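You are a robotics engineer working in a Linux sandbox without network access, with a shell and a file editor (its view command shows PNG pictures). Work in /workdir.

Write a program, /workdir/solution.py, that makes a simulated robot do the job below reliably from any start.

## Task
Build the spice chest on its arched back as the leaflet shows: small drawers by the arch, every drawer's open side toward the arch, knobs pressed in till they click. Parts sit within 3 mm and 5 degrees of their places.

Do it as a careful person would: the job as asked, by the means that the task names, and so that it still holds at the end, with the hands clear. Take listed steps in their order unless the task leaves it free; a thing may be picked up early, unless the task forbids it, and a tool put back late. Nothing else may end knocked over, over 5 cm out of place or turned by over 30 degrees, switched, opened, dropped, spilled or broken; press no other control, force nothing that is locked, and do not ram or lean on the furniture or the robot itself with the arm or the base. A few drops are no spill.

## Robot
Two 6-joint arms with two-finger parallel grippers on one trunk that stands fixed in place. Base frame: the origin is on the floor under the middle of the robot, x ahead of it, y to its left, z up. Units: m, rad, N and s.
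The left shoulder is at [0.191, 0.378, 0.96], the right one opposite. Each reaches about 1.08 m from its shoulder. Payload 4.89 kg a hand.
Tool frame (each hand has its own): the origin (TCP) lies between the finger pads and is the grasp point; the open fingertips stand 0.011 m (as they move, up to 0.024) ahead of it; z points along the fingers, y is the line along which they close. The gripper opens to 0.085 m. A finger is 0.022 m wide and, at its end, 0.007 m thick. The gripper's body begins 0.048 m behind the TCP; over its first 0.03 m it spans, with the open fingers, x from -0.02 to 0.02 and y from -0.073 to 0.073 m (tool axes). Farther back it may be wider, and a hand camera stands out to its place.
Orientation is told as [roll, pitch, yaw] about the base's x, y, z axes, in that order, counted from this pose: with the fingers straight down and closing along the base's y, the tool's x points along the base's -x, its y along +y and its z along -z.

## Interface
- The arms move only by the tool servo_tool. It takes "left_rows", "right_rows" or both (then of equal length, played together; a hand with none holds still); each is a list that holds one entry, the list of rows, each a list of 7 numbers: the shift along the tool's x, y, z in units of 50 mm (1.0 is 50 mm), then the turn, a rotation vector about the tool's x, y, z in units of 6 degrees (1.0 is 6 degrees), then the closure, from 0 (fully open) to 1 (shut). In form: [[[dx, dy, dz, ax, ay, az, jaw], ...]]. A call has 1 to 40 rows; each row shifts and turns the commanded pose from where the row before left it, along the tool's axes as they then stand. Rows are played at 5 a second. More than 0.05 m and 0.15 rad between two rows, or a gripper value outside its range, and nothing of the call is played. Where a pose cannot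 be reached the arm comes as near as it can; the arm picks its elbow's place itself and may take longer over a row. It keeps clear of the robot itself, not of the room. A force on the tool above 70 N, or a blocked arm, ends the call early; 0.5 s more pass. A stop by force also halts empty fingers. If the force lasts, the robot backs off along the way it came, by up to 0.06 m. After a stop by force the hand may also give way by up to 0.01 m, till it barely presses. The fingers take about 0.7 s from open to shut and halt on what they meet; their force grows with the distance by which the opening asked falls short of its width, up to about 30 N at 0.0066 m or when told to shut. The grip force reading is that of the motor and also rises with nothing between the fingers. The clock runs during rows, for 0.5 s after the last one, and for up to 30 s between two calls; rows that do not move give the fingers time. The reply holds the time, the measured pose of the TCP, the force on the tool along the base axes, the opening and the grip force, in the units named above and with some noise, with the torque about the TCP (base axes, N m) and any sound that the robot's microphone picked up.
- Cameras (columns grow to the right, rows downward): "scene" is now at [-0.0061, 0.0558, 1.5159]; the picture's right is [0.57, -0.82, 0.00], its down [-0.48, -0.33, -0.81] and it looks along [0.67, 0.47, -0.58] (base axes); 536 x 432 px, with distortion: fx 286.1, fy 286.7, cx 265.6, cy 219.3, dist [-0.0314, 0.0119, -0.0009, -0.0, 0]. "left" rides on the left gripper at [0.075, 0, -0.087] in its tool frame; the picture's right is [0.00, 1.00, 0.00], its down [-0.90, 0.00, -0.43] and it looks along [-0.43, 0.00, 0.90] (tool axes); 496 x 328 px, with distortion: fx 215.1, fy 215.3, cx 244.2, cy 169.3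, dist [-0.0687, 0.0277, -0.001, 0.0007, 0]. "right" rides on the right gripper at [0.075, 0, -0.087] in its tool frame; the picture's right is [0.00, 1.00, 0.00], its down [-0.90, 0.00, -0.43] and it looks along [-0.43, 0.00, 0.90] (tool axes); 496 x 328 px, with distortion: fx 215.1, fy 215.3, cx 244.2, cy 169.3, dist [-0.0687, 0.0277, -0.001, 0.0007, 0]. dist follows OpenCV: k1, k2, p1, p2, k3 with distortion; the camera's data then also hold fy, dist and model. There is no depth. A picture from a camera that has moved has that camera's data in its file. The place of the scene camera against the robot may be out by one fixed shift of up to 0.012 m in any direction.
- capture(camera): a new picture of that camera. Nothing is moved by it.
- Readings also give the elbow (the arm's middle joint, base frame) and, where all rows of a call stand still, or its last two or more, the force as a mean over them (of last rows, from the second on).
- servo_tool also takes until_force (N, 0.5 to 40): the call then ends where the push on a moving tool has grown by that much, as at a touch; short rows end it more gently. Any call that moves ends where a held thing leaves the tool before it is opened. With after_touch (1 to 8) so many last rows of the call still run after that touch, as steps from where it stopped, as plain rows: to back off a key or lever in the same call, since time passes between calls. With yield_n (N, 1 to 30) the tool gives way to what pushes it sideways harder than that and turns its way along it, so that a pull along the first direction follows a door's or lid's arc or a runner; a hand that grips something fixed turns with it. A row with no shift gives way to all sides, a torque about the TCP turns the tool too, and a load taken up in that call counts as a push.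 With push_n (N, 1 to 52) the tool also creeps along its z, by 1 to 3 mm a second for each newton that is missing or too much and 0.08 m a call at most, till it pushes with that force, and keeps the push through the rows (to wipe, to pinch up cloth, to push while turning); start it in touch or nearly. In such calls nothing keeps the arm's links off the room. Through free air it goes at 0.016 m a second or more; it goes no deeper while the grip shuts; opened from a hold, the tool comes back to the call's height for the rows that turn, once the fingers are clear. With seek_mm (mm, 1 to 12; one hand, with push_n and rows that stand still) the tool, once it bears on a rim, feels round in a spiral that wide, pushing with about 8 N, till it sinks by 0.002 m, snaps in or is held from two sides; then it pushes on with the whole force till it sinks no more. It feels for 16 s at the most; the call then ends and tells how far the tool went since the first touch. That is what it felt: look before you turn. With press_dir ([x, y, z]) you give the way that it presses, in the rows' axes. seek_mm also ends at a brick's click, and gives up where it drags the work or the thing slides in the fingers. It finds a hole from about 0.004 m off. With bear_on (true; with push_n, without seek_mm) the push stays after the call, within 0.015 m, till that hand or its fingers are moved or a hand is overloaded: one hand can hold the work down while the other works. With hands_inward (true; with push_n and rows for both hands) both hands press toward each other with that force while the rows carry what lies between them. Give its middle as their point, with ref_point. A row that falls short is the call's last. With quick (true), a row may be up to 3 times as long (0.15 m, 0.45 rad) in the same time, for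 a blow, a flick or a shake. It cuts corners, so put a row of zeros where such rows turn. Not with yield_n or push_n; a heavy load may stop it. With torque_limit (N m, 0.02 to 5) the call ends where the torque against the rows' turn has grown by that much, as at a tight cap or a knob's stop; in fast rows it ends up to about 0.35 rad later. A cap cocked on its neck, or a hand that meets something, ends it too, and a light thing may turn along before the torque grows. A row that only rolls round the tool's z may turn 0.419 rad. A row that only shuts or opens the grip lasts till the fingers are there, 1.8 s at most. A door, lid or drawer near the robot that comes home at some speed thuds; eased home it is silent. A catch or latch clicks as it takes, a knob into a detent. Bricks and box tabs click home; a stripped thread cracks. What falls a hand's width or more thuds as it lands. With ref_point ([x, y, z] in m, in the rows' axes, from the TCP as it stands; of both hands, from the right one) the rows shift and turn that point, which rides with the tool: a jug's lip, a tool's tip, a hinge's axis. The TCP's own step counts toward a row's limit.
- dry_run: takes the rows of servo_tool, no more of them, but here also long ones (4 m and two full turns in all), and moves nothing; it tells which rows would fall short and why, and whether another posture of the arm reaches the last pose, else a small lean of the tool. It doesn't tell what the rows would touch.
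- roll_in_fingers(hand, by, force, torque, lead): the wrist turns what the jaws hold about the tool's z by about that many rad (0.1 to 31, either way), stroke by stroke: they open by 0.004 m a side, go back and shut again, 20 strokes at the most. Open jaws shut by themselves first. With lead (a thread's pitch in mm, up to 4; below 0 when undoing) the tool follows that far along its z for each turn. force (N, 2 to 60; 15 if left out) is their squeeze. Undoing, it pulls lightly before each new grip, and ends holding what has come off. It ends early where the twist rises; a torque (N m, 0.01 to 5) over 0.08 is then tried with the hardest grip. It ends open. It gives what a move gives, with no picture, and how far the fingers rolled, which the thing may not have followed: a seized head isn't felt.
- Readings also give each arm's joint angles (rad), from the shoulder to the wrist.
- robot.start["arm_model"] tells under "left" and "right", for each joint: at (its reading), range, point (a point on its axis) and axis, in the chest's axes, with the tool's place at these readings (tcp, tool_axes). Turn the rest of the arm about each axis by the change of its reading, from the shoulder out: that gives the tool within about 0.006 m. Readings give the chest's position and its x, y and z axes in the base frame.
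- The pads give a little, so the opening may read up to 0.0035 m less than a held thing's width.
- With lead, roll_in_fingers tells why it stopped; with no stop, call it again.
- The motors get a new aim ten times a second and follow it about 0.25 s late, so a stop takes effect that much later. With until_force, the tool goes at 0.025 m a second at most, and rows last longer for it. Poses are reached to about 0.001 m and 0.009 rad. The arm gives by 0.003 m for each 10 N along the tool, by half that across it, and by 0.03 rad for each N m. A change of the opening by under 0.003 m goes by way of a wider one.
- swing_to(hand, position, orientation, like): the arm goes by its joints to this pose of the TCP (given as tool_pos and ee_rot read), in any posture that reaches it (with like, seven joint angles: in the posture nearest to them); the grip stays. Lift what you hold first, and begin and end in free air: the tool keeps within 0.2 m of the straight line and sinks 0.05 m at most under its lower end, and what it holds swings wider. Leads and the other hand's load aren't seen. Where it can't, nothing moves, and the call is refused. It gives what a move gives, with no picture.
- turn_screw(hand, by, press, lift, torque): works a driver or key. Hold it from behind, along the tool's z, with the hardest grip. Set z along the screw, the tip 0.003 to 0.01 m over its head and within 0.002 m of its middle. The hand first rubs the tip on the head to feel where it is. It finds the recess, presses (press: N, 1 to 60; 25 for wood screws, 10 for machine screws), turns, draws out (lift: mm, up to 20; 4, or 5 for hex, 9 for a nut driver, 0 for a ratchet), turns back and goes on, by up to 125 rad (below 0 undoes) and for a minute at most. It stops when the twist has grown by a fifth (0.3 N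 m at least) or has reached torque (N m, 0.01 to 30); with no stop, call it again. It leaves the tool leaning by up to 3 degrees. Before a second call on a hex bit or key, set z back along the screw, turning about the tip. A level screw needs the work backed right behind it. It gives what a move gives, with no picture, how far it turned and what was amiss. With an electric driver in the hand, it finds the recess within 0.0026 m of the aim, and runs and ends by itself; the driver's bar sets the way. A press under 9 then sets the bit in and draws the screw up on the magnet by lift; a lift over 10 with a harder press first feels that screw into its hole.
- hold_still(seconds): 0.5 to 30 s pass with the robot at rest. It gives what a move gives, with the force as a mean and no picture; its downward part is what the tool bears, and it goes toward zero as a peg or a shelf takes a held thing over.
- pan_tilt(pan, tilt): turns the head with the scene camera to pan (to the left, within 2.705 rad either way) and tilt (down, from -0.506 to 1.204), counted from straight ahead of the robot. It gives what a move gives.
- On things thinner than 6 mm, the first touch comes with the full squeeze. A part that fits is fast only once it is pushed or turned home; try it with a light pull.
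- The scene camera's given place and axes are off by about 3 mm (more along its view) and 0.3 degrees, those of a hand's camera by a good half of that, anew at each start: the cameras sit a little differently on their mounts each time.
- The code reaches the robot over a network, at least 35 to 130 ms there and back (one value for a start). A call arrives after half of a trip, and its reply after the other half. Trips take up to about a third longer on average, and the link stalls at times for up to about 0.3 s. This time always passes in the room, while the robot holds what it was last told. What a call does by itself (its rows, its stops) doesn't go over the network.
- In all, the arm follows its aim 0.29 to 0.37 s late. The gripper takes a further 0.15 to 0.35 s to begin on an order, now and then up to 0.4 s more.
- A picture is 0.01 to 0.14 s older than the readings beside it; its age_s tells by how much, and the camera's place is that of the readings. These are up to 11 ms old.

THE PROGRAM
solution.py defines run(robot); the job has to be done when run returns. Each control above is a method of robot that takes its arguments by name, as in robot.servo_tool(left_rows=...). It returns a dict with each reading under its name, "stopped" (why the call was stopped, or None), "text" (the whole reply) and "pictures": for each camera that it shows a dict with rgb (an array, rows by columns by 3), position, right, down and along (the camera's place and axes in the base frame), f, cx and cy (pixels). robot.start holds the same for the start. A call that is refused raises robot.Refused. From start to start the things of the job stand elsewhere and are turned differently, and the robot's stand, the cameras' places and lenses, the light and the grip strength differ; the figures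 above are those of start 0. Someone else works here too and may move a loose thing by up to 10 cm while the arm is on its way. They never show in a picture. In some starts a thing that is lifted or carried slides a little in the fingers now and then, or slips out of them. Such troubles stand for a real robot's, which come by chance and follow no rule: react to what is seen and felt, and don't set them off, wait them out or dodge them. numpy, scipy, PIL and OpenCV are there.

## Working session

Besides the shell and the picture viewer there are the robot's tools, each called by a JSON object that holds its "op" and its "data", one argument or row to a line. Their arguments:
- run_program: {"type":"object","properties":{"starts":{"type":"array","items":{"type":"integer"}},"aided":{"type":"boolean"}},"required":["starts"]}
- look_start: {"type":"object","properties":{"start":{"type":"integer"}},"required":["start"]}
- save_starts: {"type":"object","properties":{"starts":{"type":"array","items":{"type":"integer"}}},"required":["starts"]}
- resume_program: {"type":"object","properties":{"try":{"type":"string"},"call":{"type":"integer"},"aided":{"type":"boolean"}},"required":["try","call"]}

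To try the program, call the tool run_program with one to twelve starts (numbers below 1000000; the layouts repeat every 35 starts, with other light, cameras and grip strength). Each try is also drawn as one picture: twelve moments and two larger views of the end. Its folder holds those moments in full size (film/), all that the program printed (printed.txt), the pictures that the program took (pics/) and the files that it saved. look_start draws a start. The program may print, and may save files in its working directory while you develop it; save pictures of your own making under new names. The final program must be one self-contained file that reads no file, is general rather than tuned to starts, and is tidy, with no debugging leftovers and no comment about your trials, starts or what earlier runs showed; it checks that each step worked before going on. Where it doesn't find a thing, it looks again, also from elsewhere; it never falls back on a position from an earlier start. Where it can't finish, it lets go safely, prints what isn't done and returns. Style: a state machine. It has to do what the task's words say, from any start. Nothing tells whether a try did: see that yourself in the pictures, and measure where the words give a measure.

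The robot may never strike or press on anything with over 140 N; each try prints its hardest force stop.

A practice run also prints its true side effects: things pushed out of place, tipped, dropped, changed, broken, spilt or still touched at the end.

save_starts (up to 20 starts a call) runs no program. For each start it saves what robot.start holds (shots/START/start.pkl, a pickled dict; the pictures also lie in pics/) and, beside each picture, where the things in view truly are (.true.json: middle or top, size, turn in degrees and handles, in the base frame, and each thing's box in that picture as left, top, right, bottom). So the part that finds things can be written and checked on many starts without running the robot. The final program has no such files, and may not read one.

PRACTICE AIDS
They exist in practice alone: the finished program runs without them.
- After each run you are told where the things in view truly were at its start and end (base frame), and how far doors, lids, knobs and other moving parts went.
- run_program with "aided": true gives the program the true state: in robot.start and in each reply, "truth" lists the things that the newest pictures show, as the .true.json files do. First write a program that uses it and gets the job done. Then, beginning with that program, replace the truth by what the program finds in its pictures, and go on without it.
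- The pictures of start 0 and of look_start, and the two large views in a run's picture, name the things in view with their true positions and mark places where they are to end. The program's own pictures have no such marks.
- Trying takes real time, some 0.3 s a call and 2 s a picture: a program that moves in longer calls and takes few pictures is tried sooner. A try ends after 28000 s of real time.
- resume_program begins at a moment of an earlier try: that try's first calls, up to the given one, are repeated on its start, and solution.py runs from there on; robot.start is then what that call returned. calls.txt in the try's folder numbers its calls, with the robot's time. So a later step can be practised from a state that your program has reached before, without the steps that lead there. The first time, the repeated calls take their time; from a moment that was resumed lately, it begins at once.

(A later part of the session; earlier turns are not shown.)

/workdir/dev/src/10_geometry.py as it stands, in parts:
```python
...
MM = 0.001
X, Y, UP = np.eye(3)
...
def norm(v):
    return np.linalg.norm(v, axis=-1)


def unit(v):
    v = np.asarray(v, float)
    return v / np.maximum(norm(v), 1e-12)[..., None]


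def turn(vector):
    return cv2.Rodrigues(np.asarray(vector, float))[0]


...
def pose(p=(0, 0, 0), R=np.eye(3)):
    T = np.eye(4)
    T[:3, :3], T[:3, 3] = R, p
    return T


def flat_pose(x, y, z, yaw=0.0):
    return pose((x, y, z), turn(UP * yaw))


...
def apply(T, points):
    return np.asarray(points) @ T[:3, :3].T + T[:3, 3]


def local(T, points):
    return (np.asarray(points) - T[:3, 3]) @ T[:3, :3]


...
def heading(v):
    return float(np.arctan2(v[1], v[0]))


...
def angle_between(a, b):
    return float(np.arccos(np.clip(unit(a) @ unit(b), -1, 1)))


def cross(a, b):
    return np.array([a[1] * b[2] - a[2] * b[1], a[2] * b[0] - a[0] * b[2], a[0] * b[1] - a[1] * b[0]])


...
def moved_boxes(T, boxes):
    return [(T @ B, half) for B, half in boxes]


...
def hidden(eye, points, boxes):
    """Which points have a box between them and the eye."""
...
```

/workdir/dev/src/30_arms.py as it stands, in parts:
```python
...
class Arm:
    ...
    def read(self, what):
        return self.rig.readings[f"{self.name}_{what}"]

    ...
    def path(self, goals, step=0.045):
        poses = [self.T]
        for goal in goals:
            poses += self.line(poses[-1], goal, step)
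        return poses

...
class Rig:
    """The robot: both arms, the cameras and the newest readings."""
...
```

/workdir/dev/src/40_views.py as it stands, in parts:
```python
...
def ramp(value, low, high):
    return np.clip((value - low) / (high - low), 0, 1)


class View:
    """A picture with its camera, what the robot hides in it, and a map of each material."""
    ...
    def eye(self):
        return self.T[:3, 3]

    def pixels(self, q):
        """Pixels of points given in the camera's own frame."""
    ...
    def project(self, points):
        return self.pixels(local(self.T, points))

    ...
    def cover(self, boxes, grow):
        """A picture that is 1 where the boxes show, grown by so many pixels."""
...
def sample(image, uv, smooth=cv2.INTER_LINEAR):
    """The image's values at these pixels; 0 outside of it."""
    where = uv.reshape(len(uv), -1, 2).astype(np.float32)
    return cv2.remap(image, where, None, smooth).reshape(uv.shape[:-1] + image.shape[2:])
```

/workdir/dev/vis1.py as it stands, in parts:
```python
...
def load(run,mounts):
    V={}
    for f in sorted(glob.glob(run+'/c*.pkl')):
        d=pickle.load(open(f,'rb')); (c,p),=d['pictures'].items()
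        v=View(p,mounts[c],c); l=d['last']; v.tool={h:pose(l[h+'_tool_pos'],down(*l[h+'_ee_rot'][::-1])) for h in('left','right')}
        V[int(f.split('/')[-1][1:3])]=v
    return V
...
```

```bash
cd /workdir; cat > dev/src/20_parts.py <<'EOF'
# --------------------------------------------------------------------------------------
# The parts. A part's frame lies in its middle: x along it, z up as it sits in the chest,
# and grooves, sockets or the open side toward +y. The chest's frame lies on the back's
# upper face, midway between the dowels, with y toward the arch.
# --------------------------------------------------------------------------------------

DEPTH = 70 * MM  # of the carcass, its boards and the drawers
BACK_THICKNESS = 10 * MM
DOWEL_X, DOWEL_Y, DOWEL_HEIGHT = 100 * MM, 31 * MM, 11 * MM
RACK_FLOOR, RACK_HEIGHT = 6 * MM, 16 * MM
FRONT_THICKNESS = 10 * MM


def rectangle(half_x, half_y):
    return [(-half_x, half_y), (-half_x, -half_y), (half_x, -half_y), (half_x, half_y)]


def hole(x, y, radius):
    return [(x + radius * np.cos(a), y - radius * np.sin(a)) for a in np.arange(12) * np.pi / 6]


class Shape:
    """A part's bounding box and its edges, sampled to points. Sizes are given in mm."""

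    def __init__(self, name, material, size, middle=(0, 0, 0)):
        self.name, self.material = name, material
        self.half = np.array(size) * MM / 2
        self.boxes = [(pose(np.array(middle) * MM), self.half)]
        # For each sample: its point, the edge's direction, then for both faces that meet
        # there the normal and the way across the face to its far edge.
        self.edges = np.zeros((0, 6, 3))

    def add_edge(self, a, b, *faces):
        count = max(1, round(norm(b - a) / 3))
        for t in (np.arange(count) + 0.5) / count:
            row = [(a + t * (b - a)) * MM, unit(b - a), faces[0], faces[1] * MM, faces[2], faces[3] * MM]
            self.edges = np.concatenate([self.edges, [row]])

    def add_prism(self, outline, low, high, top=True, bottom=True, corners=True):
        """An upright prism; the outline runs with the wood on its left."""
        points = np.column_stack([outline, np.zeros(len(outline))])
        for a, b, c in zip(points, np.roll(points, -1, 0), np.roll(points, -2, 0)):
            out, next_out = cross(unit(b - a), UP), cross(unit(c - b), UP)
            if top:
                self.add_edge(a + high * UP, b + high * UP, UP, -9 * out, out, (low - high) * UP)
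            if bottom:
                self.add_edge(a + low * UP, b + low * UP, -UP, -9 * out, out, (high - low) * UP)
            if corners and cross(out, next_out)[2] > 0.5:
                self.add_edge(b + low * UP, b + high * UP, out, a - b, next_out, c - b)
        return self


def board_shape(name, length, shoulders, thickness, notches=(), end=0):
    """Notches are (middle, width at the face, width at the bottom, depth)."""
    outline = rectangle(shoulders / 2, thickness / 2)
    for x, mouth, bottom, deep in sorted(notches, reverse=True):
        y = thickness / 2
        outline += [(x + mouth / 2, y), (x + bottom / 2, y - deep), (x - bottom / 2, y - deep), (x - mouth / 2, y)]
    shape = Shape(name, "cherry", (length, thickness, 70))
    shape.add_prism(outline, -35, 35, corners=end < thickness)
    if end:
        shape.add_prism(rectangle(length / 2, end / 2), -31, 31, top=False, bottom=False)
    return shape


def box_shape(name, size, holes):
    x, y, z = np.array(size) / 2
    shape = Shape(name, "pine", size).add_prism(rectangle(x, y), -z, z)
    for at in holes:
        shape.add_prism(hole(at, 0, 4.8), -z, z, bottom=False, corners=False)
    return shape


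def back_shape():
    radius = (106 ** 2 + 34 ** 2) / (2 * 34)
    angles = np.linspace(1, -1, 25) * np.arcsin(106 / radius)
    arch = [(radius * np.sin(a), 110 - radius * (1 - np.cos(a))) for a in angles]
    shape = Shape("arched back", "cherry", (212, 186, 10), middle=(0, 17, -5))
    shape.add_prism([(-106, -76), (106, -76)] + arch, -10, 0, corners=False)
    return shape.add_prism(hole(0, 94, 4.8), -10, 0, bottom=False, corners=False)


GROOVES = [(x, 8.6, 8.6, 3) for x in (-32.67, 32.67)]
BACK = back_shape()
SIDE = board_shape("side", 152, 152, 12, [(-62, 7.6, 10.8, 6), (0, 10.6, 10.6, 4), (62, 7.6, 10.8, 6)])
PLAIN = board_shape("plain dovetailed board", 199, 187, 12, end=10)
GROOVED = board_shape("grooved dovetailed board", 199, 187, 12, GROOVES, end=10)
SHELF = board_shape("shelf", 195, 191, 10, GROOVES, end=10)
DIVIDER = board_shape("divider", 56, 53, 8, end=8)
WIDE = box_shape("wide drawer", (186, 50, 70), [0])
SMALL = box_shape("small drawer", (56, 50, 70), [0])
BLOCK = box_shape("knob block", (180, 45, 22), [-67.5, -22.5, 22.5, 67.5])
KNOB = Shape("knob", "walnut", (21, 21, 30))
BOARDS = (SIDE, PLAIN, GROOVED, SHELF, DIVIDER)
DRAWERS = (WIDE, SMALL)


class Part:
    """A shape and where it was last seen."""

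    def __init__(self, shape, T):
        self.shape, self.T = shape, T

    @property
    def p(self):
        return self.T[:3, 3]

    @property
    def boxes(self):
        return moved_boxes(self.T, self.shape.boxes)


def boxes_of(parts):
    return [box for part in parts for box in part.boxes]


EOF
cat > dev/src/50_fitting.py <<'EOF'
# --------------------------------------------------------------------------------------
# Fitting the parts' edges to pictures.
# --------------------------------------------------------------------------------------

EDGE_NOISE = 0.6  # pixels
VIEW_SPREAD = np.repeat([0.25 * MM, 0.0008], 3)
MOUNT_SPREAD = np.repeat([3 * MM, 0.005], 3)


def visible_edges(part, view, blockers):
    """The part's edge samples that show clearly: points, pixels, normals, inward signs."""
    edges = part.shape.edges @ part.T[:3, :3].T
    points = edges[:, 0] + part.p
    uv = view.project(points)
    facing = np.einsum("nfk,nk->nf", edges[:, (2, 4)], unit(view.eye - points)) > 0
    keep = facing.any(1) & (uv > 6).all(1) & (uv < view.size - 7).all(1)
    edges, points, uv, facing = edges[keep], points[keep], uv[keep], facing[keep]
    if not len(points):
        return points, uv, uv, np.zeros(0)
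    along = view.project(points + MM * edges[:, 1]) - uv
    normal = unit(along)[:, ::-1] * (1, -1)
    across = view.project(points[:, None] + edges[:, (3, 5)]) - uv[:, None]
    breadth = np.einsum("nfk,nk->nf", across, normal) * facing
    sliver = ((np.abs(breadth) > 0.3) & (np.abs(breadth) < 2.2)).any(1)
    widest = breadth[np.arange(len(uv)), np.abs(breadth).argmax(1)]
    end_on = np.abs((edges[:, 1] * unit(view.eye - points)).sum(1)) > 0.95
    keep = ~sliver & ~end_on & (sample(view.free, uv) > 0.99) & ~hidden(view.eye, points, blockers)
    return points[keep], uv[keep], normal[keep], np.sign(widest[keep])


def find_edges(view, material, uv, normal, inward, reach):
    """How far along each normal the picture's edge lies, and how clear it is (0 to 1)."""
    steps = np.arange(-reach - 2, reach + 2.1, 0.5)
    line = uv[:, None] + steps[:, None] * normal[:, None]
    aside = 0.6 * normal[:, None, ::-1] * (1, -1)
    profile = sum(sample(view.linear, line + s * aside, cv2.INTER_CUBIC) for s in (-1, 1)) / 2
    slope = norm(profile[:, 2:] - profile[:, :-2])
    level = np.maximum(profile, 0) + 0.004
    contrast = norm((level[:, 6:] - level[:, :-6]) / (level[:, 6:] + level[:, :-6]))
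    before, here, after = slope[:, 1:-3], slope[:, 2:-2], slope[:, 3:-1]
    behind = line[:, 3:-3] + 2 * (inward[:, None] * normal)[:, None]
    wood = sample(view.maps[material], behind)
    clear = ramp(contrast, 0.07, 0.35) * (0.25 + 0.75 * wood) * ((here >= before) & (here > after))
    best = np.arange(len(uv)), (clear * np.exp(-0.5 * (steps[3:-3] / reach) ** 2)).argmax(1)
    bend = np.minimum(before[best] - 2 * here[best] + after[best], -1e-9)
    return steps[3:-3][best[1]] + np.clip(0.25 * (before[best] - after[best]) / bend, -0.5, 0.5), clear[best]


def small_motion(v):
    return pose(v[:3], turn(v[3:]))


def fit(loose, views, fixed=(), blockers=(), reaches=(5, 3, 1.5, 1.5), calibrate=()):
    """Moves parts till their edges lie on those in the pictures.

    `loose` maps each part to how far it may be off (shift and turn along the base's axes).
    `fixed` parts only steady the pictures. The cameras of the arms in `calibrate` are refitted.
    """
    parts = list(loose)
    unknowns = parts + list(views) + list(calibrate)
    column = {thing: np.arange(6 * i, 6 * i + 6) for i, thing in enumerate(unknowns)}
    spread = np.concatenate([loose[p] for p in parts] + [VIEW_SPREAD] * len(views) + [MOUNT_SPREAD] * len(calibrate))
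    total = np.zeros(len(spread))
    for reach in reaches:
        solid = list(blockers) + boxes_of(parts + list(fixed))
        rows, offsets, weights = [], [], []
        for view, part in itertools.product(views, parts + list(fixed)):
            points, uv, normal, inward = visible_edges(part, view, solid)
            if len(points) < 4:
                continue
            offset, clear = find_edges(view, part.shape.material, uv, normal, inward, reach)
            q = local(view.T, points)
            pull = np.einsum("nak,nk->na", view.pixels(q[:, None] + 1e-5 * np.eye(3)) - uv[:, None], normal) / 1e-5
            J = np.zeros((len(points), len(spread)))
            for camera in (view, view.arm):
                if camera in column:
                    J[:, column[camera]] = -np.hstack([pull, np.cross(q, pull)])
            if part in column:
                pull = pull @ view.T[:3, :3].T
                J[:, column[part]] = np.hstack([pull, np.cross(points - part.p, pull)])
            rows.append(J * spread), offsets.append(offset), weights.append(clear)
        if not rows:
            return
        J, offset, clear = np.vstack(rows), np.concatenate(offsets), np.concatenate(weights)
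        change = np.zeros(len(spread))
        for scale in (1, 0.5, 0.3, 0.25):
            weight = clear / (1 + ((J @ change - offset) / (scale * reach)) ** 2) ** 2 / EDGE_NOISE ** 2
            change = np.linalg.solve((J.T * weight) @ J + np.eye(len(spread)), J.T @ (weight * offset) - total)
        for thing in parts + list(calibrate):
            total[column[thing]] += change[column[thing]]
        change = change * spread
        for part in parts:
            part.T = pose(part.p) @ small_motion(change[column[part]]) @ pose(-part.p) @ part.T
        for arm in calibrate:
            arm.mount = arm.mount @ small_motion(change[column[arm]])


def support(part, views, blockers=(), within=0.9):
    """The share of the part's edge samples that the pictures bear out, and their number."""
    hits = []
    for view in views:
        points, uv, normal, inward = visible_edges(part, view, list(blockers) + part.boxes)
        if len(points):
            offset, clear = find_edges(view, part.shape.material, uv, normal, inward, 1.5)
            hits += list(ramp(clear, 0, 0.5) * (np.abs(offset) < within))
    return sum(hits) / (len(hits) + 5), len(hits)


def on_bench(shift=0.02, lift=1.5 * MM, tilt=0.004):
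    """How far a part that stands on something level may be off."""
    return np.array([shift, shift, lift, tilt, tilt, 0.2])


class Plane:
    """A level square of the room, as the pictures show it from above."""

    def __init__(self, centre, radius, z, cell):
        ticks = np.arange(-radius, radius, cell)
        x, y = np.meshgrid(centre[0] + ticks, centre[1] + ticks)
        self.points, self.cell = np.stack([x, y, np.full_like(x, z)], -1), cell

    def cells(self, points):
        return (np.asarray(points)[..., :2] - self.points[0, 0, :2]) / self.cell

    def seen(self, view, blockers=()):
        """Each cell's pixel and how much that picture counts there."""
        uv = view.project(self.points).astype(np.float32)
        free = view.free * (1 - view.cover(blockers, 1)) if blockers else view.free
        return uv, (sample(free, uv) > 0.99) / norm(self.points - view.eye).astype(np.float32) ** 2


def top_outline(shape, R):
    """The rim of the part's upper face when it is turned by R: points and outward normals."""
    if R[2, 2] > 0.9:
        rim = shape.edges[shape.edges[:, 2, 2] > 0.9]
    else:
        x, y, z = np.abs(R) @ shape.half / MM
        rim = Shape("", "", (0, 0, 0)).add_prism(rectangle(x, y), -z, z, bottom=False, corners=False).edges
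    return rim[:, 0], rim[:, 4]


def search(shape, views, centre, radius, z, R=np.eye(3), count=4, blockers=()):
    """The likeliest poses of a part that is turned by R and has its frame at height z."""
    rim, outward = top_outline(shape, R)
    extent = norm(rim[:, :2]).max()
    plane = Plane(centre, radius + extent + 0.01, z + rim[0, 2], 2 * MM)
    angles = np.arange(8) * np.pi / 8
    edge, wood, seen = 0, 0, 1.0
    for view in views:
        uv, weight = plane.seen(view, blockers)
        image = cv2.GaussianBlur(np.log(sample(view.rgb, uv) + 20), (0, 0), 0.6)
        gx, gy = cv2.Sobel(image, -1, 1, 0), cv2.Sobel(image, -1, 0, 1)
        xx, xy, yy = (gx * gx).sum(2), (gx * gy).sum(2), (gy * gy).sum(2)
        lines = [np.sqrt(np.maximum((xx - yy) * float(np.cos(2 * a)) + 2 * xy * float(np.sin(2 * a)), 0)) for a in angles]
        edge = edge + np.stack([cv2.dilate(ramp(line, 0.3, 1.2), np.ones((2, 2))) for line in lines]) * weight
        wood, seen = wood + sample(view.maps[shape.material], uv) * weight, seen + weight
    edge, wood = (edge / seen).reshape(8, -1), wood / seen
    near = norm(plane.points[..., :2] - centre[:2]) < radius
    start, wood = np.flatnonzero((cv2.dilate(wood, np.ones((7, 7))) > 0.5) & near), wood.ravel()
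    order = np.argsort(np.arange(len(rim)) * 0.618 % 1)[:72]
    found = []
    for yaw in np.arange(0, 2 * np.pi if shape is BACK else np.pi, min(0.1, 4 * MM / extent)):
        points, normals = rim @ turn(UP * yaw).T, outward @ turn(UP * yaw).T
        on, inside = (np.round(p[:, :2] / plane.cell).astype(int) @ (1, len(near)) for p in (points, points - 4 * MM * normals))
        bins = np.round(np.arctan2(normals[:, 1], normals[:, 0]) / angles[1]).astype(int) % 8
        cells, score = start, np.zeros(len(start))
        for batch, keep in zip(np.split(order, (14, 30)), (1500, 300, 25)):
            score = score + sum(edge[bins[i], cells + on[i]] * wood[cells + inside[i]] for i in batch)
            best = np.argsort(-score)[:keep]
            cells, score = cells[best], score[best]
        found += [(s / len(order), cell, yaw) for s, cell in zip(score, cells)]
    poses = []
    for score, cell, yaw in sorted(found, reverse=True):
        x, y, _ = plane.points.reshape(-1, 3)[cell]
        if score < 0.15 or len(poses) == count:
            break
        if all(norm(T[:2, 3] - (x, y)) > 0.02 for T in poses):
            poses.append(flat_pose(x, y, z, yaw) @ pose(R=R))
    return poses


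EOF
cat > dev/off.py <<'EOF'
"""offline helpers: load program modules and saved views"""
import glob,pickle,time,sys,os
os.environ['OPENBLAS_NUM_THREADS']='1'
for f in sorted(glob.glob('/workdir/dev/src/*.py')): exec(compile(open(f).read(),f,'exec'))
np.set_printoptions(precision=2,suppress=True,linewidth=170)
def log(*a): print(*a)
class Fake:
    Refused=Exception
def rundir(run): return glob.glob(f'/workdir/runs/*{run}')[-1]
def open_run(run):
    r=Fake(); r.start=pickle.load(open(rundir(run)+'/first.pkl','rb')); rig=Rig(r); rig.dir=rundir(run); return rig
def caps(rig): return [int(os.path.basename(f)[1:-4]) for f in sorted(glob.glob(rig.dir+'/c[0-9]*.pkl'))]
def getview(rig,n,mounts=True):
    d=pickle.load(open(f'{rig.dir}/c{n:03d}.pkl','rb')); p=d['picture']; p['rgb']=cv2.imread(f'{rig.dir}/c{n:03d}.png')[...,::-1].copy()
    rig.readings=d['last']
    if mounts: rig.left.mount,rig.right.mount=d['mounts']
    v=View(p,getattr(rig,d['camera'],None),rig.left.boxes()+rig.right.boxes()); v.d=d; v.n=n; return v
def overlay(v,parts,sc=2,blockers=(),crop=None,mask=True):
    im=cv2.resize(np.asarray(v.rgb).astype(np.uint8)[...,::-1],None,fx=sc,fy=sc,interpolation=cv2.INTER_CUBIC)
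    if mask:
        cs,_=cv2.findContours(cv2.resize(v.free.astype(np.uint8),None,fx=sc,fy=sc,interpolation=0),cv2.RETR_LIST,1); cv2.drawContours(im,cs,-1,(255,0,255),1)
    for p in parts:
        if not len(p.shape.edges):
            uv=(v.project(apply(p.T,[[0,0,-.015],[0,0,.015]]))+.5)*sc-.5
            cv2.line(im,tuple(uv[0].astype(int)),tuple(uv[1].astype(int)),(0,255,255)); cv2.circle(im,tuple(uv[1].astype(int)),2,(0,255,0)); continue
        P,uv,n,inw=visible_edges(p,v,boxes_of(parts)+list(blockers))
        if not len(P): continue
        o,c=find_edges(v,p.shape.material,uv,n,inw,1.5)
        for u,a,b in zip((uv+.5)*sc-.5,o,c): cv2.circle(im,tuple((u*16).round().astype(int)),12,(0,255,0) if abs(a)<.9 and b>.25 else (255,0,0),-1,cv2.LINE_AA,4)
    if crop is not None:
        c,r=crop; u=((v.project(np.asarray(c))+.5)*sc); im=cv2.getRectSubPix(im,(r,r),tuple(map(float,u)))
    if v.arm: im=im[::-1,::-1].copy()
    cv2.putText(im,str(v.n),(3,14),0,.5,(0,255,255)); return im
def sheet(ims,cols,out='/workdir/v/a.png'):
    H=max(i.shape[0] for i in ims);W=max(i.shape[1] for i in ims)
    ims=[cv2.copyMakeBorder(i,0,H-i.shape[0],0,W-i.shape[1],0) for i in ims]
    while len(ims)%cols: ims.append(np.zeros_like(ims[0]))
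    cv2.imwrite(out,np.vstack([np.hstack(ims[k:k+cols]) for k in range(0,len(ims),cols)]))
def show(T): return '(%.1f %.1f %.1f) yaw %.2f tilt %.2f'%(*(T[:3,3]*1e3),np.degrees(heading(T[:3,0])),np.degrees(angle_between(T[:3,2],UP)))
EOF
cd dev; cat > t.py <<'EOF'
from off import *
ims=[]
for s in (0,4,12,29):
    rig=open_run(f'009_start{s}'); t=time.time(); V=[getview(rig,n) for n in caps(rig)][:8]; print('---',s,'load',time.time()-t)
    tr={(t['name'],tuple(t['centre'])):t for v in V for t in v.d['truth']}.values()
    for x in tr:
        if x['name'] in('leaflet','knob block') or not any(k in x['name'] for k in('chest','board','drawer')): print(x)
    c=np.array([t['centre'] for t in tr if 'back' in t['name']][0]); parts=[]
    r=np.array([t['centre'] for t in tr if 'plain' in t['name']][0]);  d=np.array([t['centre'] for t in tr if 'wide' in t['name']][0])
    for sh,cc,rad,z,n,vs in((BACK,c,.3,.75,3,[V[0],V[2],V[3]]),(WIDE,d,.35,.775,2,V[1::2]),(SMALL,d,.35,.775,5,V[1::2]),(BLOCK,d,.35,.751,2,V[1::2]),(PLAIN,r,.2,.781,6,V[0::2]),(DIVIDER,r,.2,.781,4,V[0::2])):
        t=time.time(); Ts=search(sh,vs,cc,rad,z,count=n); t1=time.time(); o=[]
        for T in Ts:
            p=Part(sh,T); fit({p:on_bench()},vs); q=support(p,vs,within=1.5); o.append('%d,%d,%d %.2f'%(p.p[0]*1e3,p.p[1]*1e3,np.degrees(heading(p.T[:3,0])),q[0]))
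            if q[0]>.45: parts.append(p)
        print(sh.name,'%.1f %.1f'%(t1-t,time.time()-t1),o)
    ims+=[overlay(V[i],parts,1.2) for i in((0,3,5) if s in(0,12) else (4,1,7))]
sheet(ims,3)
EOF
python3 t.py
```

```text
--- 0 load 0.10822892189025879
{'name': 'knob block', 'centre': [0.862, 0.35, 0.751], 'size': [0.19, 0.048, 0.022], 'yaw': -45.0, 'tilt': 0, 'foot_top_z': [0.74, 0.762]}
arched back 0.4 0.0 ['621,463,49 0.99', '448,688,134 0.57', '427,664,-44 0.57']
wide drawer 0.2 0.0 ['771,152,116 0.93', '1073,13,45 0.30']
small drawer 0.1 0.1 ['785,292,125 0.86', '939,170,154 0.86', '680,311,74 0.83', '742,210,116 0.57', '800,93,116 0.60']
knob block 0.2 0.0 ['861,346,135 0.59', '894,317,135 0.50']
plain dovetailed board 0.1 0.1 ['443,674,135 0.88', '476,707,135 0.77', '411,642,135 0.91', '485,684,143 0.46', '458,717,142 0.48', '464,687,117 0.54']
divider 0.1 0.1 ['312,612,135 0.61', '427,754,136 0.71', '541,706,133 0.80', '490,626,135 0.70']
--- 4 load 0.10694026947021484
arched back 0.4 0.0 ['873,-47,-90 0.98', '867,215,-89 0.53', '819,215,-90 0.45']
wide drawer 0.2 0.0 ['849,-684,3 0.11', '885,-653,0 0.19']
small drawer 0.1 0.1 ['839,-261,79 0.84', '731,-151,114 0.82', '818,-435,17 0.55', '752,-179,132 0.24', '829,-680,2 0.13']
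knob block 0.2 0.0 ['923,-335,83 0.67', '918,-378,82 0.50']
plain dovetailed board 0.1 0.1 ['887,212,89 0.78', '795,212,89 0.89', '840,212,90 0.79', '876,190,81 0.41', '752,201,120 0.48', '860,213,73 0.50']
divider 0.1 0.0 ['885,279,90 0.68', '883,184,89 0.54', '883,260,89 0.54', '920,253,85 0.47']
--- 12 load 0.0886697769165039
arched back 0.3 0.0 ['778,132,179 0.93', '801,366,93 0.52', '760,372,89 0.49']
wide drawer 0.2 0.0 ['658,-208,99 0.85', '783,-538,0 0.20']
small drawer 0.1 0.1 ['825,-366,82 0.83', '753,-30,60 0.85', '766,-180,87 0.82', '647,-143,100 0.55', '669,-272,99 0.68']
knob block 0.2 0.0 ['839,-154,90 0.56', '840,-200,89 0.43']
plain dovetailed board 0.1 0.1 ['834,361,89 0.77', '745,360,89 0.90', '790,365,89 0.86', '835,384,88 0.64', '831,337,94 0.49', '810,367,71 0.53']
divider 0.1 0.1 ['834,294,90 0.73', '702,411,90 0.70', '835,430,90 0.71', '791,427,90 0.77']
--- 29 load 0.09158039093017578
{'name': 'knob block', 'centre': [0.85, -0.256, 0.751], 'size': [0.19, 0.048, 0.022], 'yaw': -87.0, 'tilt': 0, 'foot_top_z': [0.74, 0.762]}
arched back 0.3 0.0 ['804,-18,-87 0.97', '816,268,-89 0.54', '758,267,90 0.48']
wide drawer 0.2 0.0 ['658,-282,89 0.93', '682,-286,103 0.35']
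small drawer 0.1 0.0 ['771,-197,91 0.80', '766,-339,78 0.80', '667,-95,55 0.84']
knob block 0.2 0.0 ['851,-258,92 0.51', '853,-301,92 0.35']
plain dovetailed board 0.1 0.1 ['789,261,90 0.94', '834,262,90 0.65', '744,260,90 0.91', '789,282,90 0.74', '830,284,84 0.45', '828,245,97 0.43']
divider 0.1 0.1 ['879,217,89 0.72', '790,327,90 0.71', '746,328,90 0.71', '834,329,90 0.65']
```

View /workdir/v/a.png

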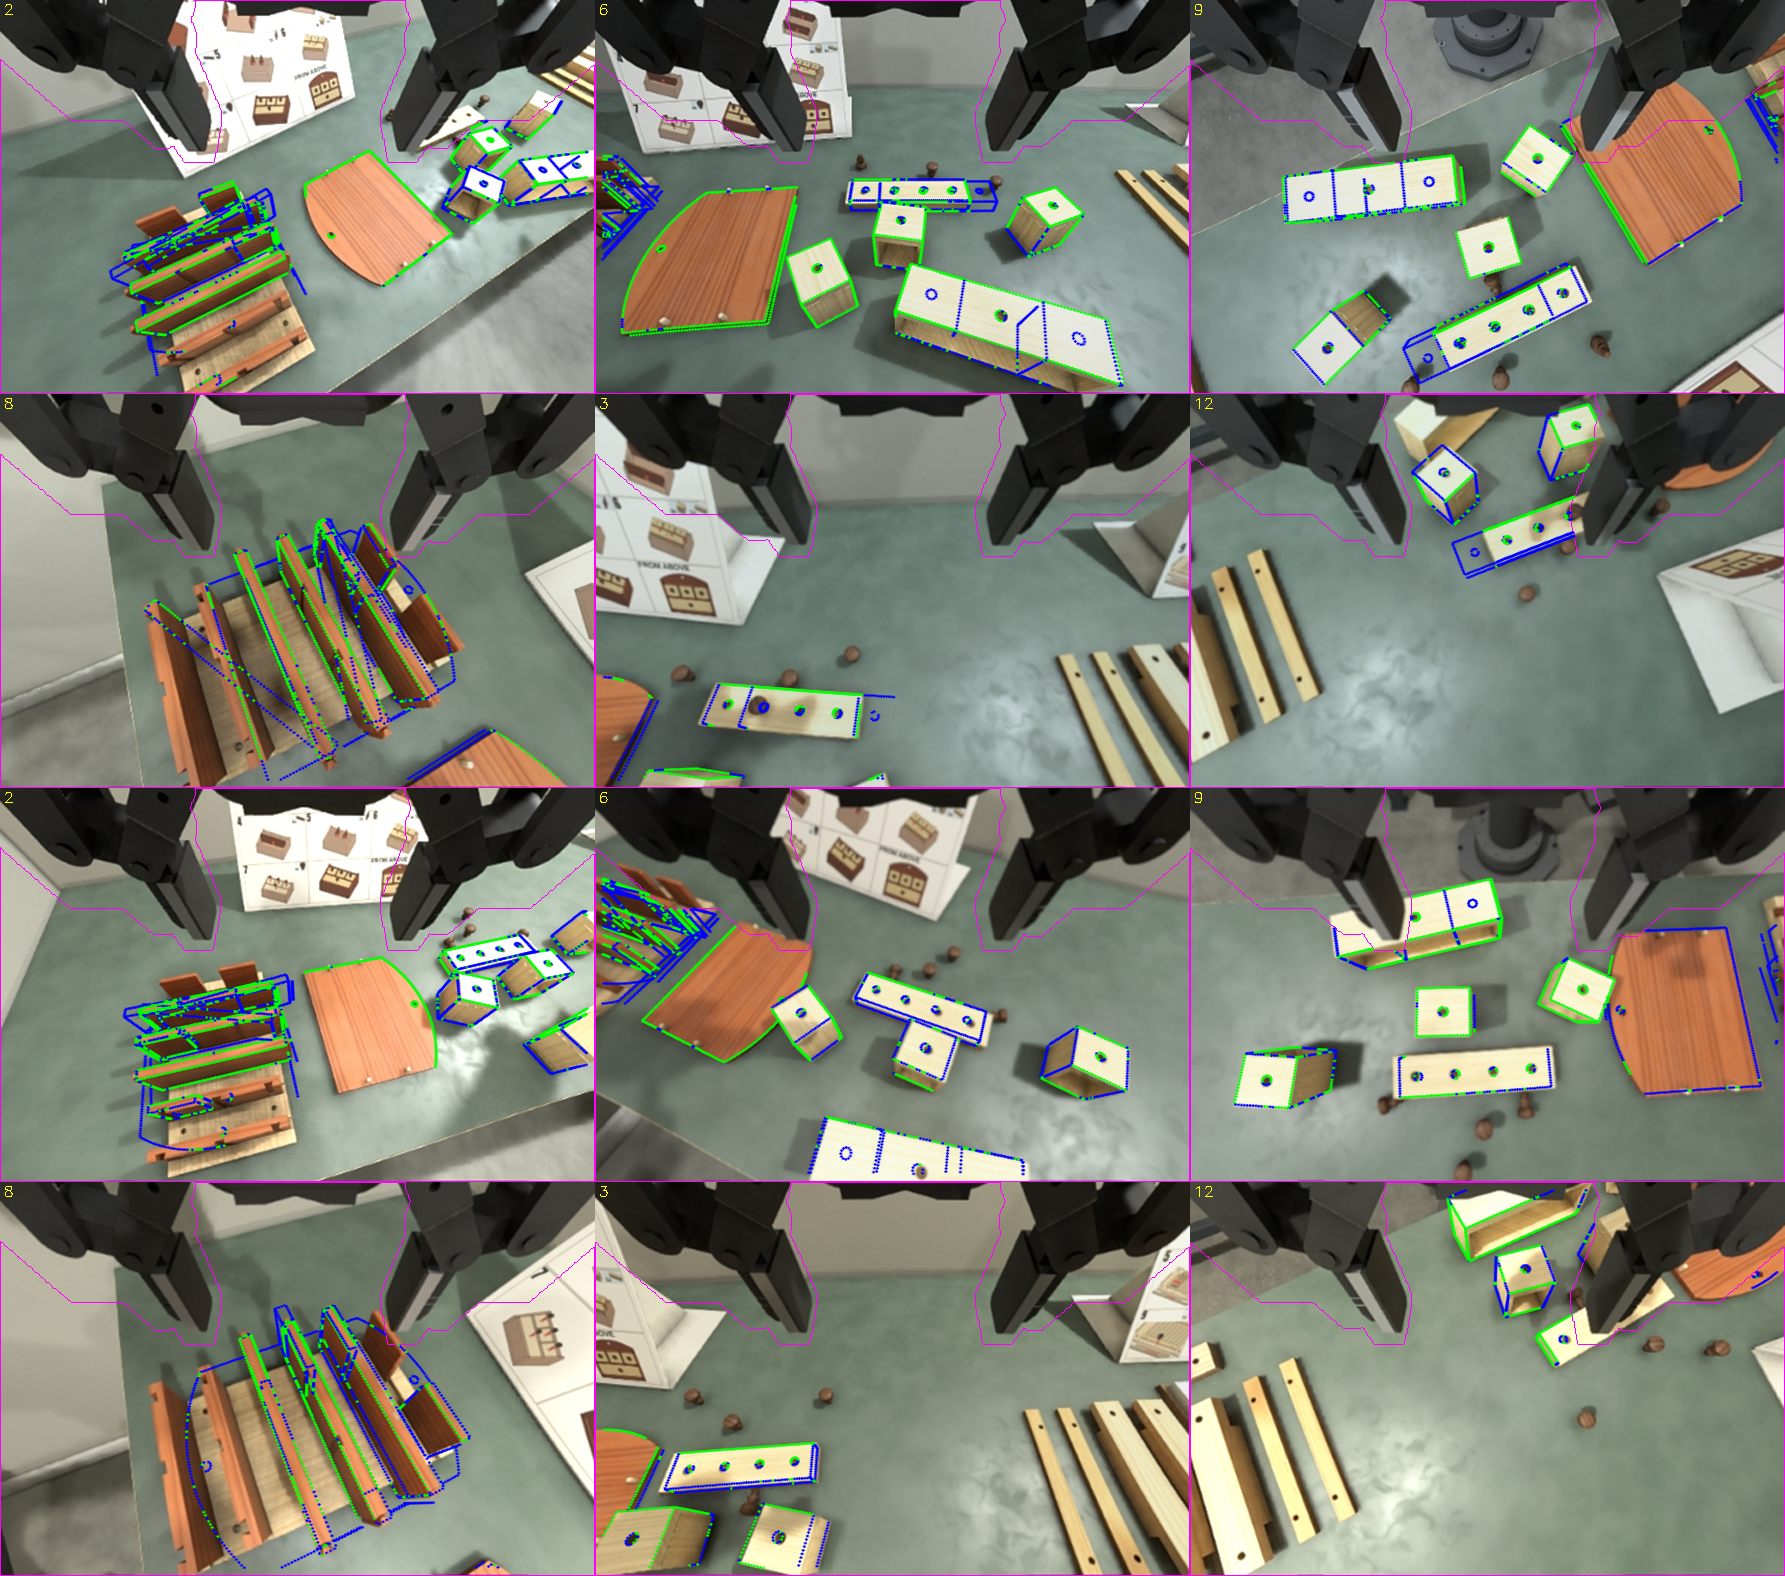

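```bash
cd /workdir && ls dev dev/src && wc -l dev/src/* && cat dev/src/10_geometry.py dev/src/20_parts.py
```

```text
dev:
base0.py
cal8.pkl
core1.py
exp_survey.py
geo_back.py
hooks.py
mont.py
off.py
src
t.py
vis1.py

dev/src:
10_geometry.py
20_parts.py
30_arms.py
40_views.py
50_fitting.py
  141 dev/src/10_geometry.py
  116 dev/src/20_parts.py
  197 dev/src/30_arms.py
   76 dev/src/40_views.py
  181 dev/src/50_fitting.py
  711 total
import itertools

import cv2
import numpy as np
from scipy.optimize import least_squares, linear_sum_assignment
from scipy.spatial.transform import Rotation

# --------------------------------------------------------------------------------------
# Geometry. A pose is a 4 x 4 matrix; a box is a pose and three half sizes.
# --------------------------------------------------------------------------------------

MM = 0.001
X, Y, UP = np.eye(3)
SIGNS = np.array(list(itertools.product((-1.0, 1.0), repeat=3)))


def norm(v):
    return np.linalg.norm(v, axis=-1)


def unit(v):
    v = np.asarray(v, float)
    return v / np.maximum(norm(v), 1e-12)[..., None]


def turn(vector):
    return cv2.Rodrigues(np.asarray(vector, float))[0]


def rotvec(R):
    return Rotation.from_matrix(R[:3, :3]).as_rotvec()


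def pose(p=(0, 0, 0), R=np.eye(3)):
    T = np.eye(4)
    T[:3, :3], T[:3, 3] = R, p
    return T


def flat_pose(x, y, z, yaw=0.0):
    return pose((x, y, z), turn(UP * yaw))


def inv(T):
    return pose(-T[:3, :3].T @ T[:3, 3], T[:3, :3].T)


def apply(T, points):
    return np.asarray(points) @ T[:3, :3].T + T[:3, 3]


def local(T, points):
    return (np.asarray(points) - T[:3, 3]) @ T[:3, :3]


def shifted(T, by):
    return pose(T[:3, 3] + by, T[:3, :3])


def at_height(T, z):
    return shifted(T, UP * (z - T[2, 3]))


def turned_about(T, point, vector):
    return pose(point, turn(vector)) @ pose(-np.asarray(point)) @ T


def heading(v):
    return float(np.arctan2(v[1], v[0]))


def direction(azimuth):
    return np.array([np.cos(azimuth), np.sin(azimuth), 0.0])


def wrap(angle):
    return (angle + np.pi) % (2 * np.pi) - np.pi


def angle_between(a, b):
    return float(np.arccos(np.clip(unit(a) @ unit(b), -1, 1)))


def cross(a, b):
    return np.array([a[1] * b[2] - a[2] * b[1], a[2] * b[0] - a[0] * b[2], a[0] * b[1] - a[1] * b[0]])


def swing(a, b):
    """The shortest rotation vector that takes direction a to direction b."""
    return unit(cross(a, b)) * angle_between(a, b)


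def axes(z, y):
    """The rotation with this z axis and with its y axis as near to y as may be."""
    z = unit(z)
    x = unit(cross(y, z))
    return np.column_stack([x, cross(z, x), z])


def bar(a, b, half_x, half_y, y=Y):
    """The box that runs from point a to point b."""
    a, b = np.asarray(a, float), np.asarray(b, float)
    return pose((a + b) / 2, axes(b - a, y)), np.array([half_x, half_y, norm(b - a) / 2])


def moved_boxes(T, boxes):
    return [(T @ B, half) for B, half in boxes]


def box_points(boxes, spacing):
    """Points that cover the faces of the boxes."""
    out = []
    for T, half in boxes:
        ticks = [np.linspace(-1, 1, int(np.ceil(2 * h / spacing)) + 1) for h in half]
        grid = np.stack(np.meshgrid(*ticks), -1).reshape(-1, 3)
        out.append(apply(T, grid[np.abs(grid).max(1) > 0.999] * half))
    return np.vstack(out)


def distances(points, boxes):
    """Each point's distance to the nearest box, negative inside it."""
    out = np.full(len(points), 1.0)
    for T, half in boxes:
        d = np.abs(local(T, points)) - half
        out = np.minimum(out, norm(np.maximum(d, 0)) + np.minimum(d.max(1), 0))
    return out


def hidden(eye, points, boxes):
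    """Which points have a box between them and the eye."""
    out = np.zeros(len(points), bool)
    for T, half in boxes:
        start = local(T, points)
        ray = local(T, eye) - start + 1e-12
        size = half - 0.3 * MM
        a, b = (-size - start) / ray, (size - start) / ray
        enter, leave = np.minimum(a, b).max(1), np.maximum(a, b).min(1)
        out |= (enter < leave) & (enter > 0) & (enter < 1)
    return out


# --------------------------------------------------------------------------------------
# The parts. A part's frame lies in its middle: x along it, z up as it sits in the chest,
# and grooves, sockets or the open side toward +y. The chest's frame lies on the back's
# upper face, midway between the dowels, with y toward the arch.
# --------------------------------------------------------------------------------------

DEPTH = 70 * MM  # of the carcass, its boards and the drawers
BACK_THICKNESS = 10 * MM
DOWEL_X, DOWEL_Y, DOWEL_HEIGHT = 100 * MM, 31 * MM, 11 * MM
RACK_FLOOR, RACK_HEIGHT = 6 * MM, 16 * MM
FRONT_THICKNESS = 10 * MM


def rectangle(half_x, half_y):
    return [(-half_x, half_y), (-half_x, -half_y), (half_x, -half_y), (half_x, half_y)]


def hole(x, y, radius):
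    return [(x + radius * np.cos(a), y - radius * np.sin(a)) for a in np.arange(12) * np.pi / 6]


class Shape:
    """A part's bounding box and its edges, sampled to points. Sizes are given in mm."""

    def __init__(self, name, material, size, middle=(0, 0, 0)):
        self.name, self.material = name, material
        self.half = np.array(size) * MM / 2
        self.boxes = [(pose(np.array(middle) * MM), self.half)]
        # For each sample: its point, the edge's direction, then for both faces that meet
        # there the normal and the way across the face to its far edge.
        self.edges = np.zeros((0, 6, 3))

    def add_edge(self, a, b, *faces):
        count = max(1, round(norm(b - a) / 3))
        for t in (np.arange(count) + 0.5) / count:
            row = [(a + t * (b - a)) * MM, unit(b - a), faces[0], faces[1] * MM, faces[2], faces[3] * MM]
            self.edges = np.concatenate([self.edges, [row]])

    def add_prism(self, outline, low, high, top=True, bottom=True, corners=True):
        """An upright prism; the outline runs with the wood on its left."""
        points = np.column_stack([outline, np.zeros(len(outline))])
        for a, b, c in zip(points, np.roll(points, -1, 0), np.roll(points, -2, 0)):
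            out, next_out = cross(unit(b - a), UP), cross(unit(c - b), UP)
            if top:
                self.add_edge(a + high * UP, b + high * UP, UP, -9 * out, out, (low - high) * UP)
            if bottom:
                self.add_edge(a + low * UP, b + low * UP, -UP, -9 * out, out, (high - low) * UP)
            if corners and cross(out, next_out)[2] > 0.5:
                self.add_edge(b + low * UP, b + high * UP, out, a - b, next_out, c - b)
        return self


def board_shape(name, length, shoulders, thickness, notches=(), end=0):
    """Notches are (middle, width at the face, width at the bottom, depth)."""
    outline = rectangle(shoulders / 2, thickness / 2)
    for x, mouth, bottom, deep in sorted(notches, reverse=True):
        y = thickness / 2
        outline += [(x + mouth / 2, y), (x + bottom / 2, y - deep), (x - bottom / 2, y - deep), (x - mouth / 2, y)]
    shape = Shape(name, "cherry", (length, thickness, 70))
    shape.add_prism(outline, -35, 35, corners=end < thickness)
    if end:
        shape.add_prism(rectangle(length / 2, end / 2), -31, 31, top=False, bottom=False)
    return shape


def box_shape(name, size, holes):
    x, y, z = np.array(size) / 2
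    shape = Shape(name, "pine", size).add_prism(rectangle(x, y), -z, z)
    for at in holes:
        shape.add_prism(hole(at, 0, 4.8), -z, z, bottom=False, corners=False)
    return shape


def back_shape():
    radius = (106 ** 2 + 34 ** 2) / (2 * 34)
    angles = np.linspace(1, -1, 25) * np.arcsin(106 / radius)
    arch = [(radius * np.sin(a), 110 - radius * (1 - np.cos(a))) for a in angles]
    shape = Shape("arched back", "cherry", (212, 186, 10), middle=(0, 17, -5))
    shape.add_prism([(-106, -76), (106, -76)] + arch, -10, 0, corners=False)
    return shape.add_prism(hole(0, 94, 4.8), -10, 0, bottom=False, corners=False)


GROOVES = [(x, 8.6, 8.6, 3) for x in (-32.67, 32.67)]
BACK = back_shape()
SIDE = board_shape("side", 152, 152, 12, [(-62, 7.6, 10.8, 6), (0, 10.6, 10.6, 4), (62, 7.6, 10.8, 6)])
PLAIN = board_shape("plain dovetailed board", 199, 187, 12, end=10)
GROOVED = board_shape("grooved dovetailed board", 199, 187, 12, GROOVES, end=10)
SHELF = board_shape("shelf", 195, 191, 10, GROOVES, end=10)
DIVIDER = board_shape("divider", 56, 53, 8, end=8)
WIDE = box_shape("wide drawer", (186, 50, 70), [0])
SMALL = box_shape("small drawer", (56, 50, 70), [0])
BLOCK = box_shape("knob block", (180, 45, 22), [-67.5, -22.5, 22.5, 67.5])
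KNOB = Shape("knob", "walnut", (21, 21, 30))
BOARDS = (SIDE, PLAIN, GROOVED, SHELF, DIVIDER)
DRAWERS = (WIDE, SMALL)


class Part:
    """A shape and where it was last seen."""

    def __init__(self, shape, T):
        self.shape, self.T = shape, T

    @property
    def p(self):
        return self.T[:3, 3]

    @property
    def boxes(self):
        return moved_boxes(self.T, self.shape.boxes)


def boxes_of(parts):
    return [box for part in parts for box in part.boxes]
```

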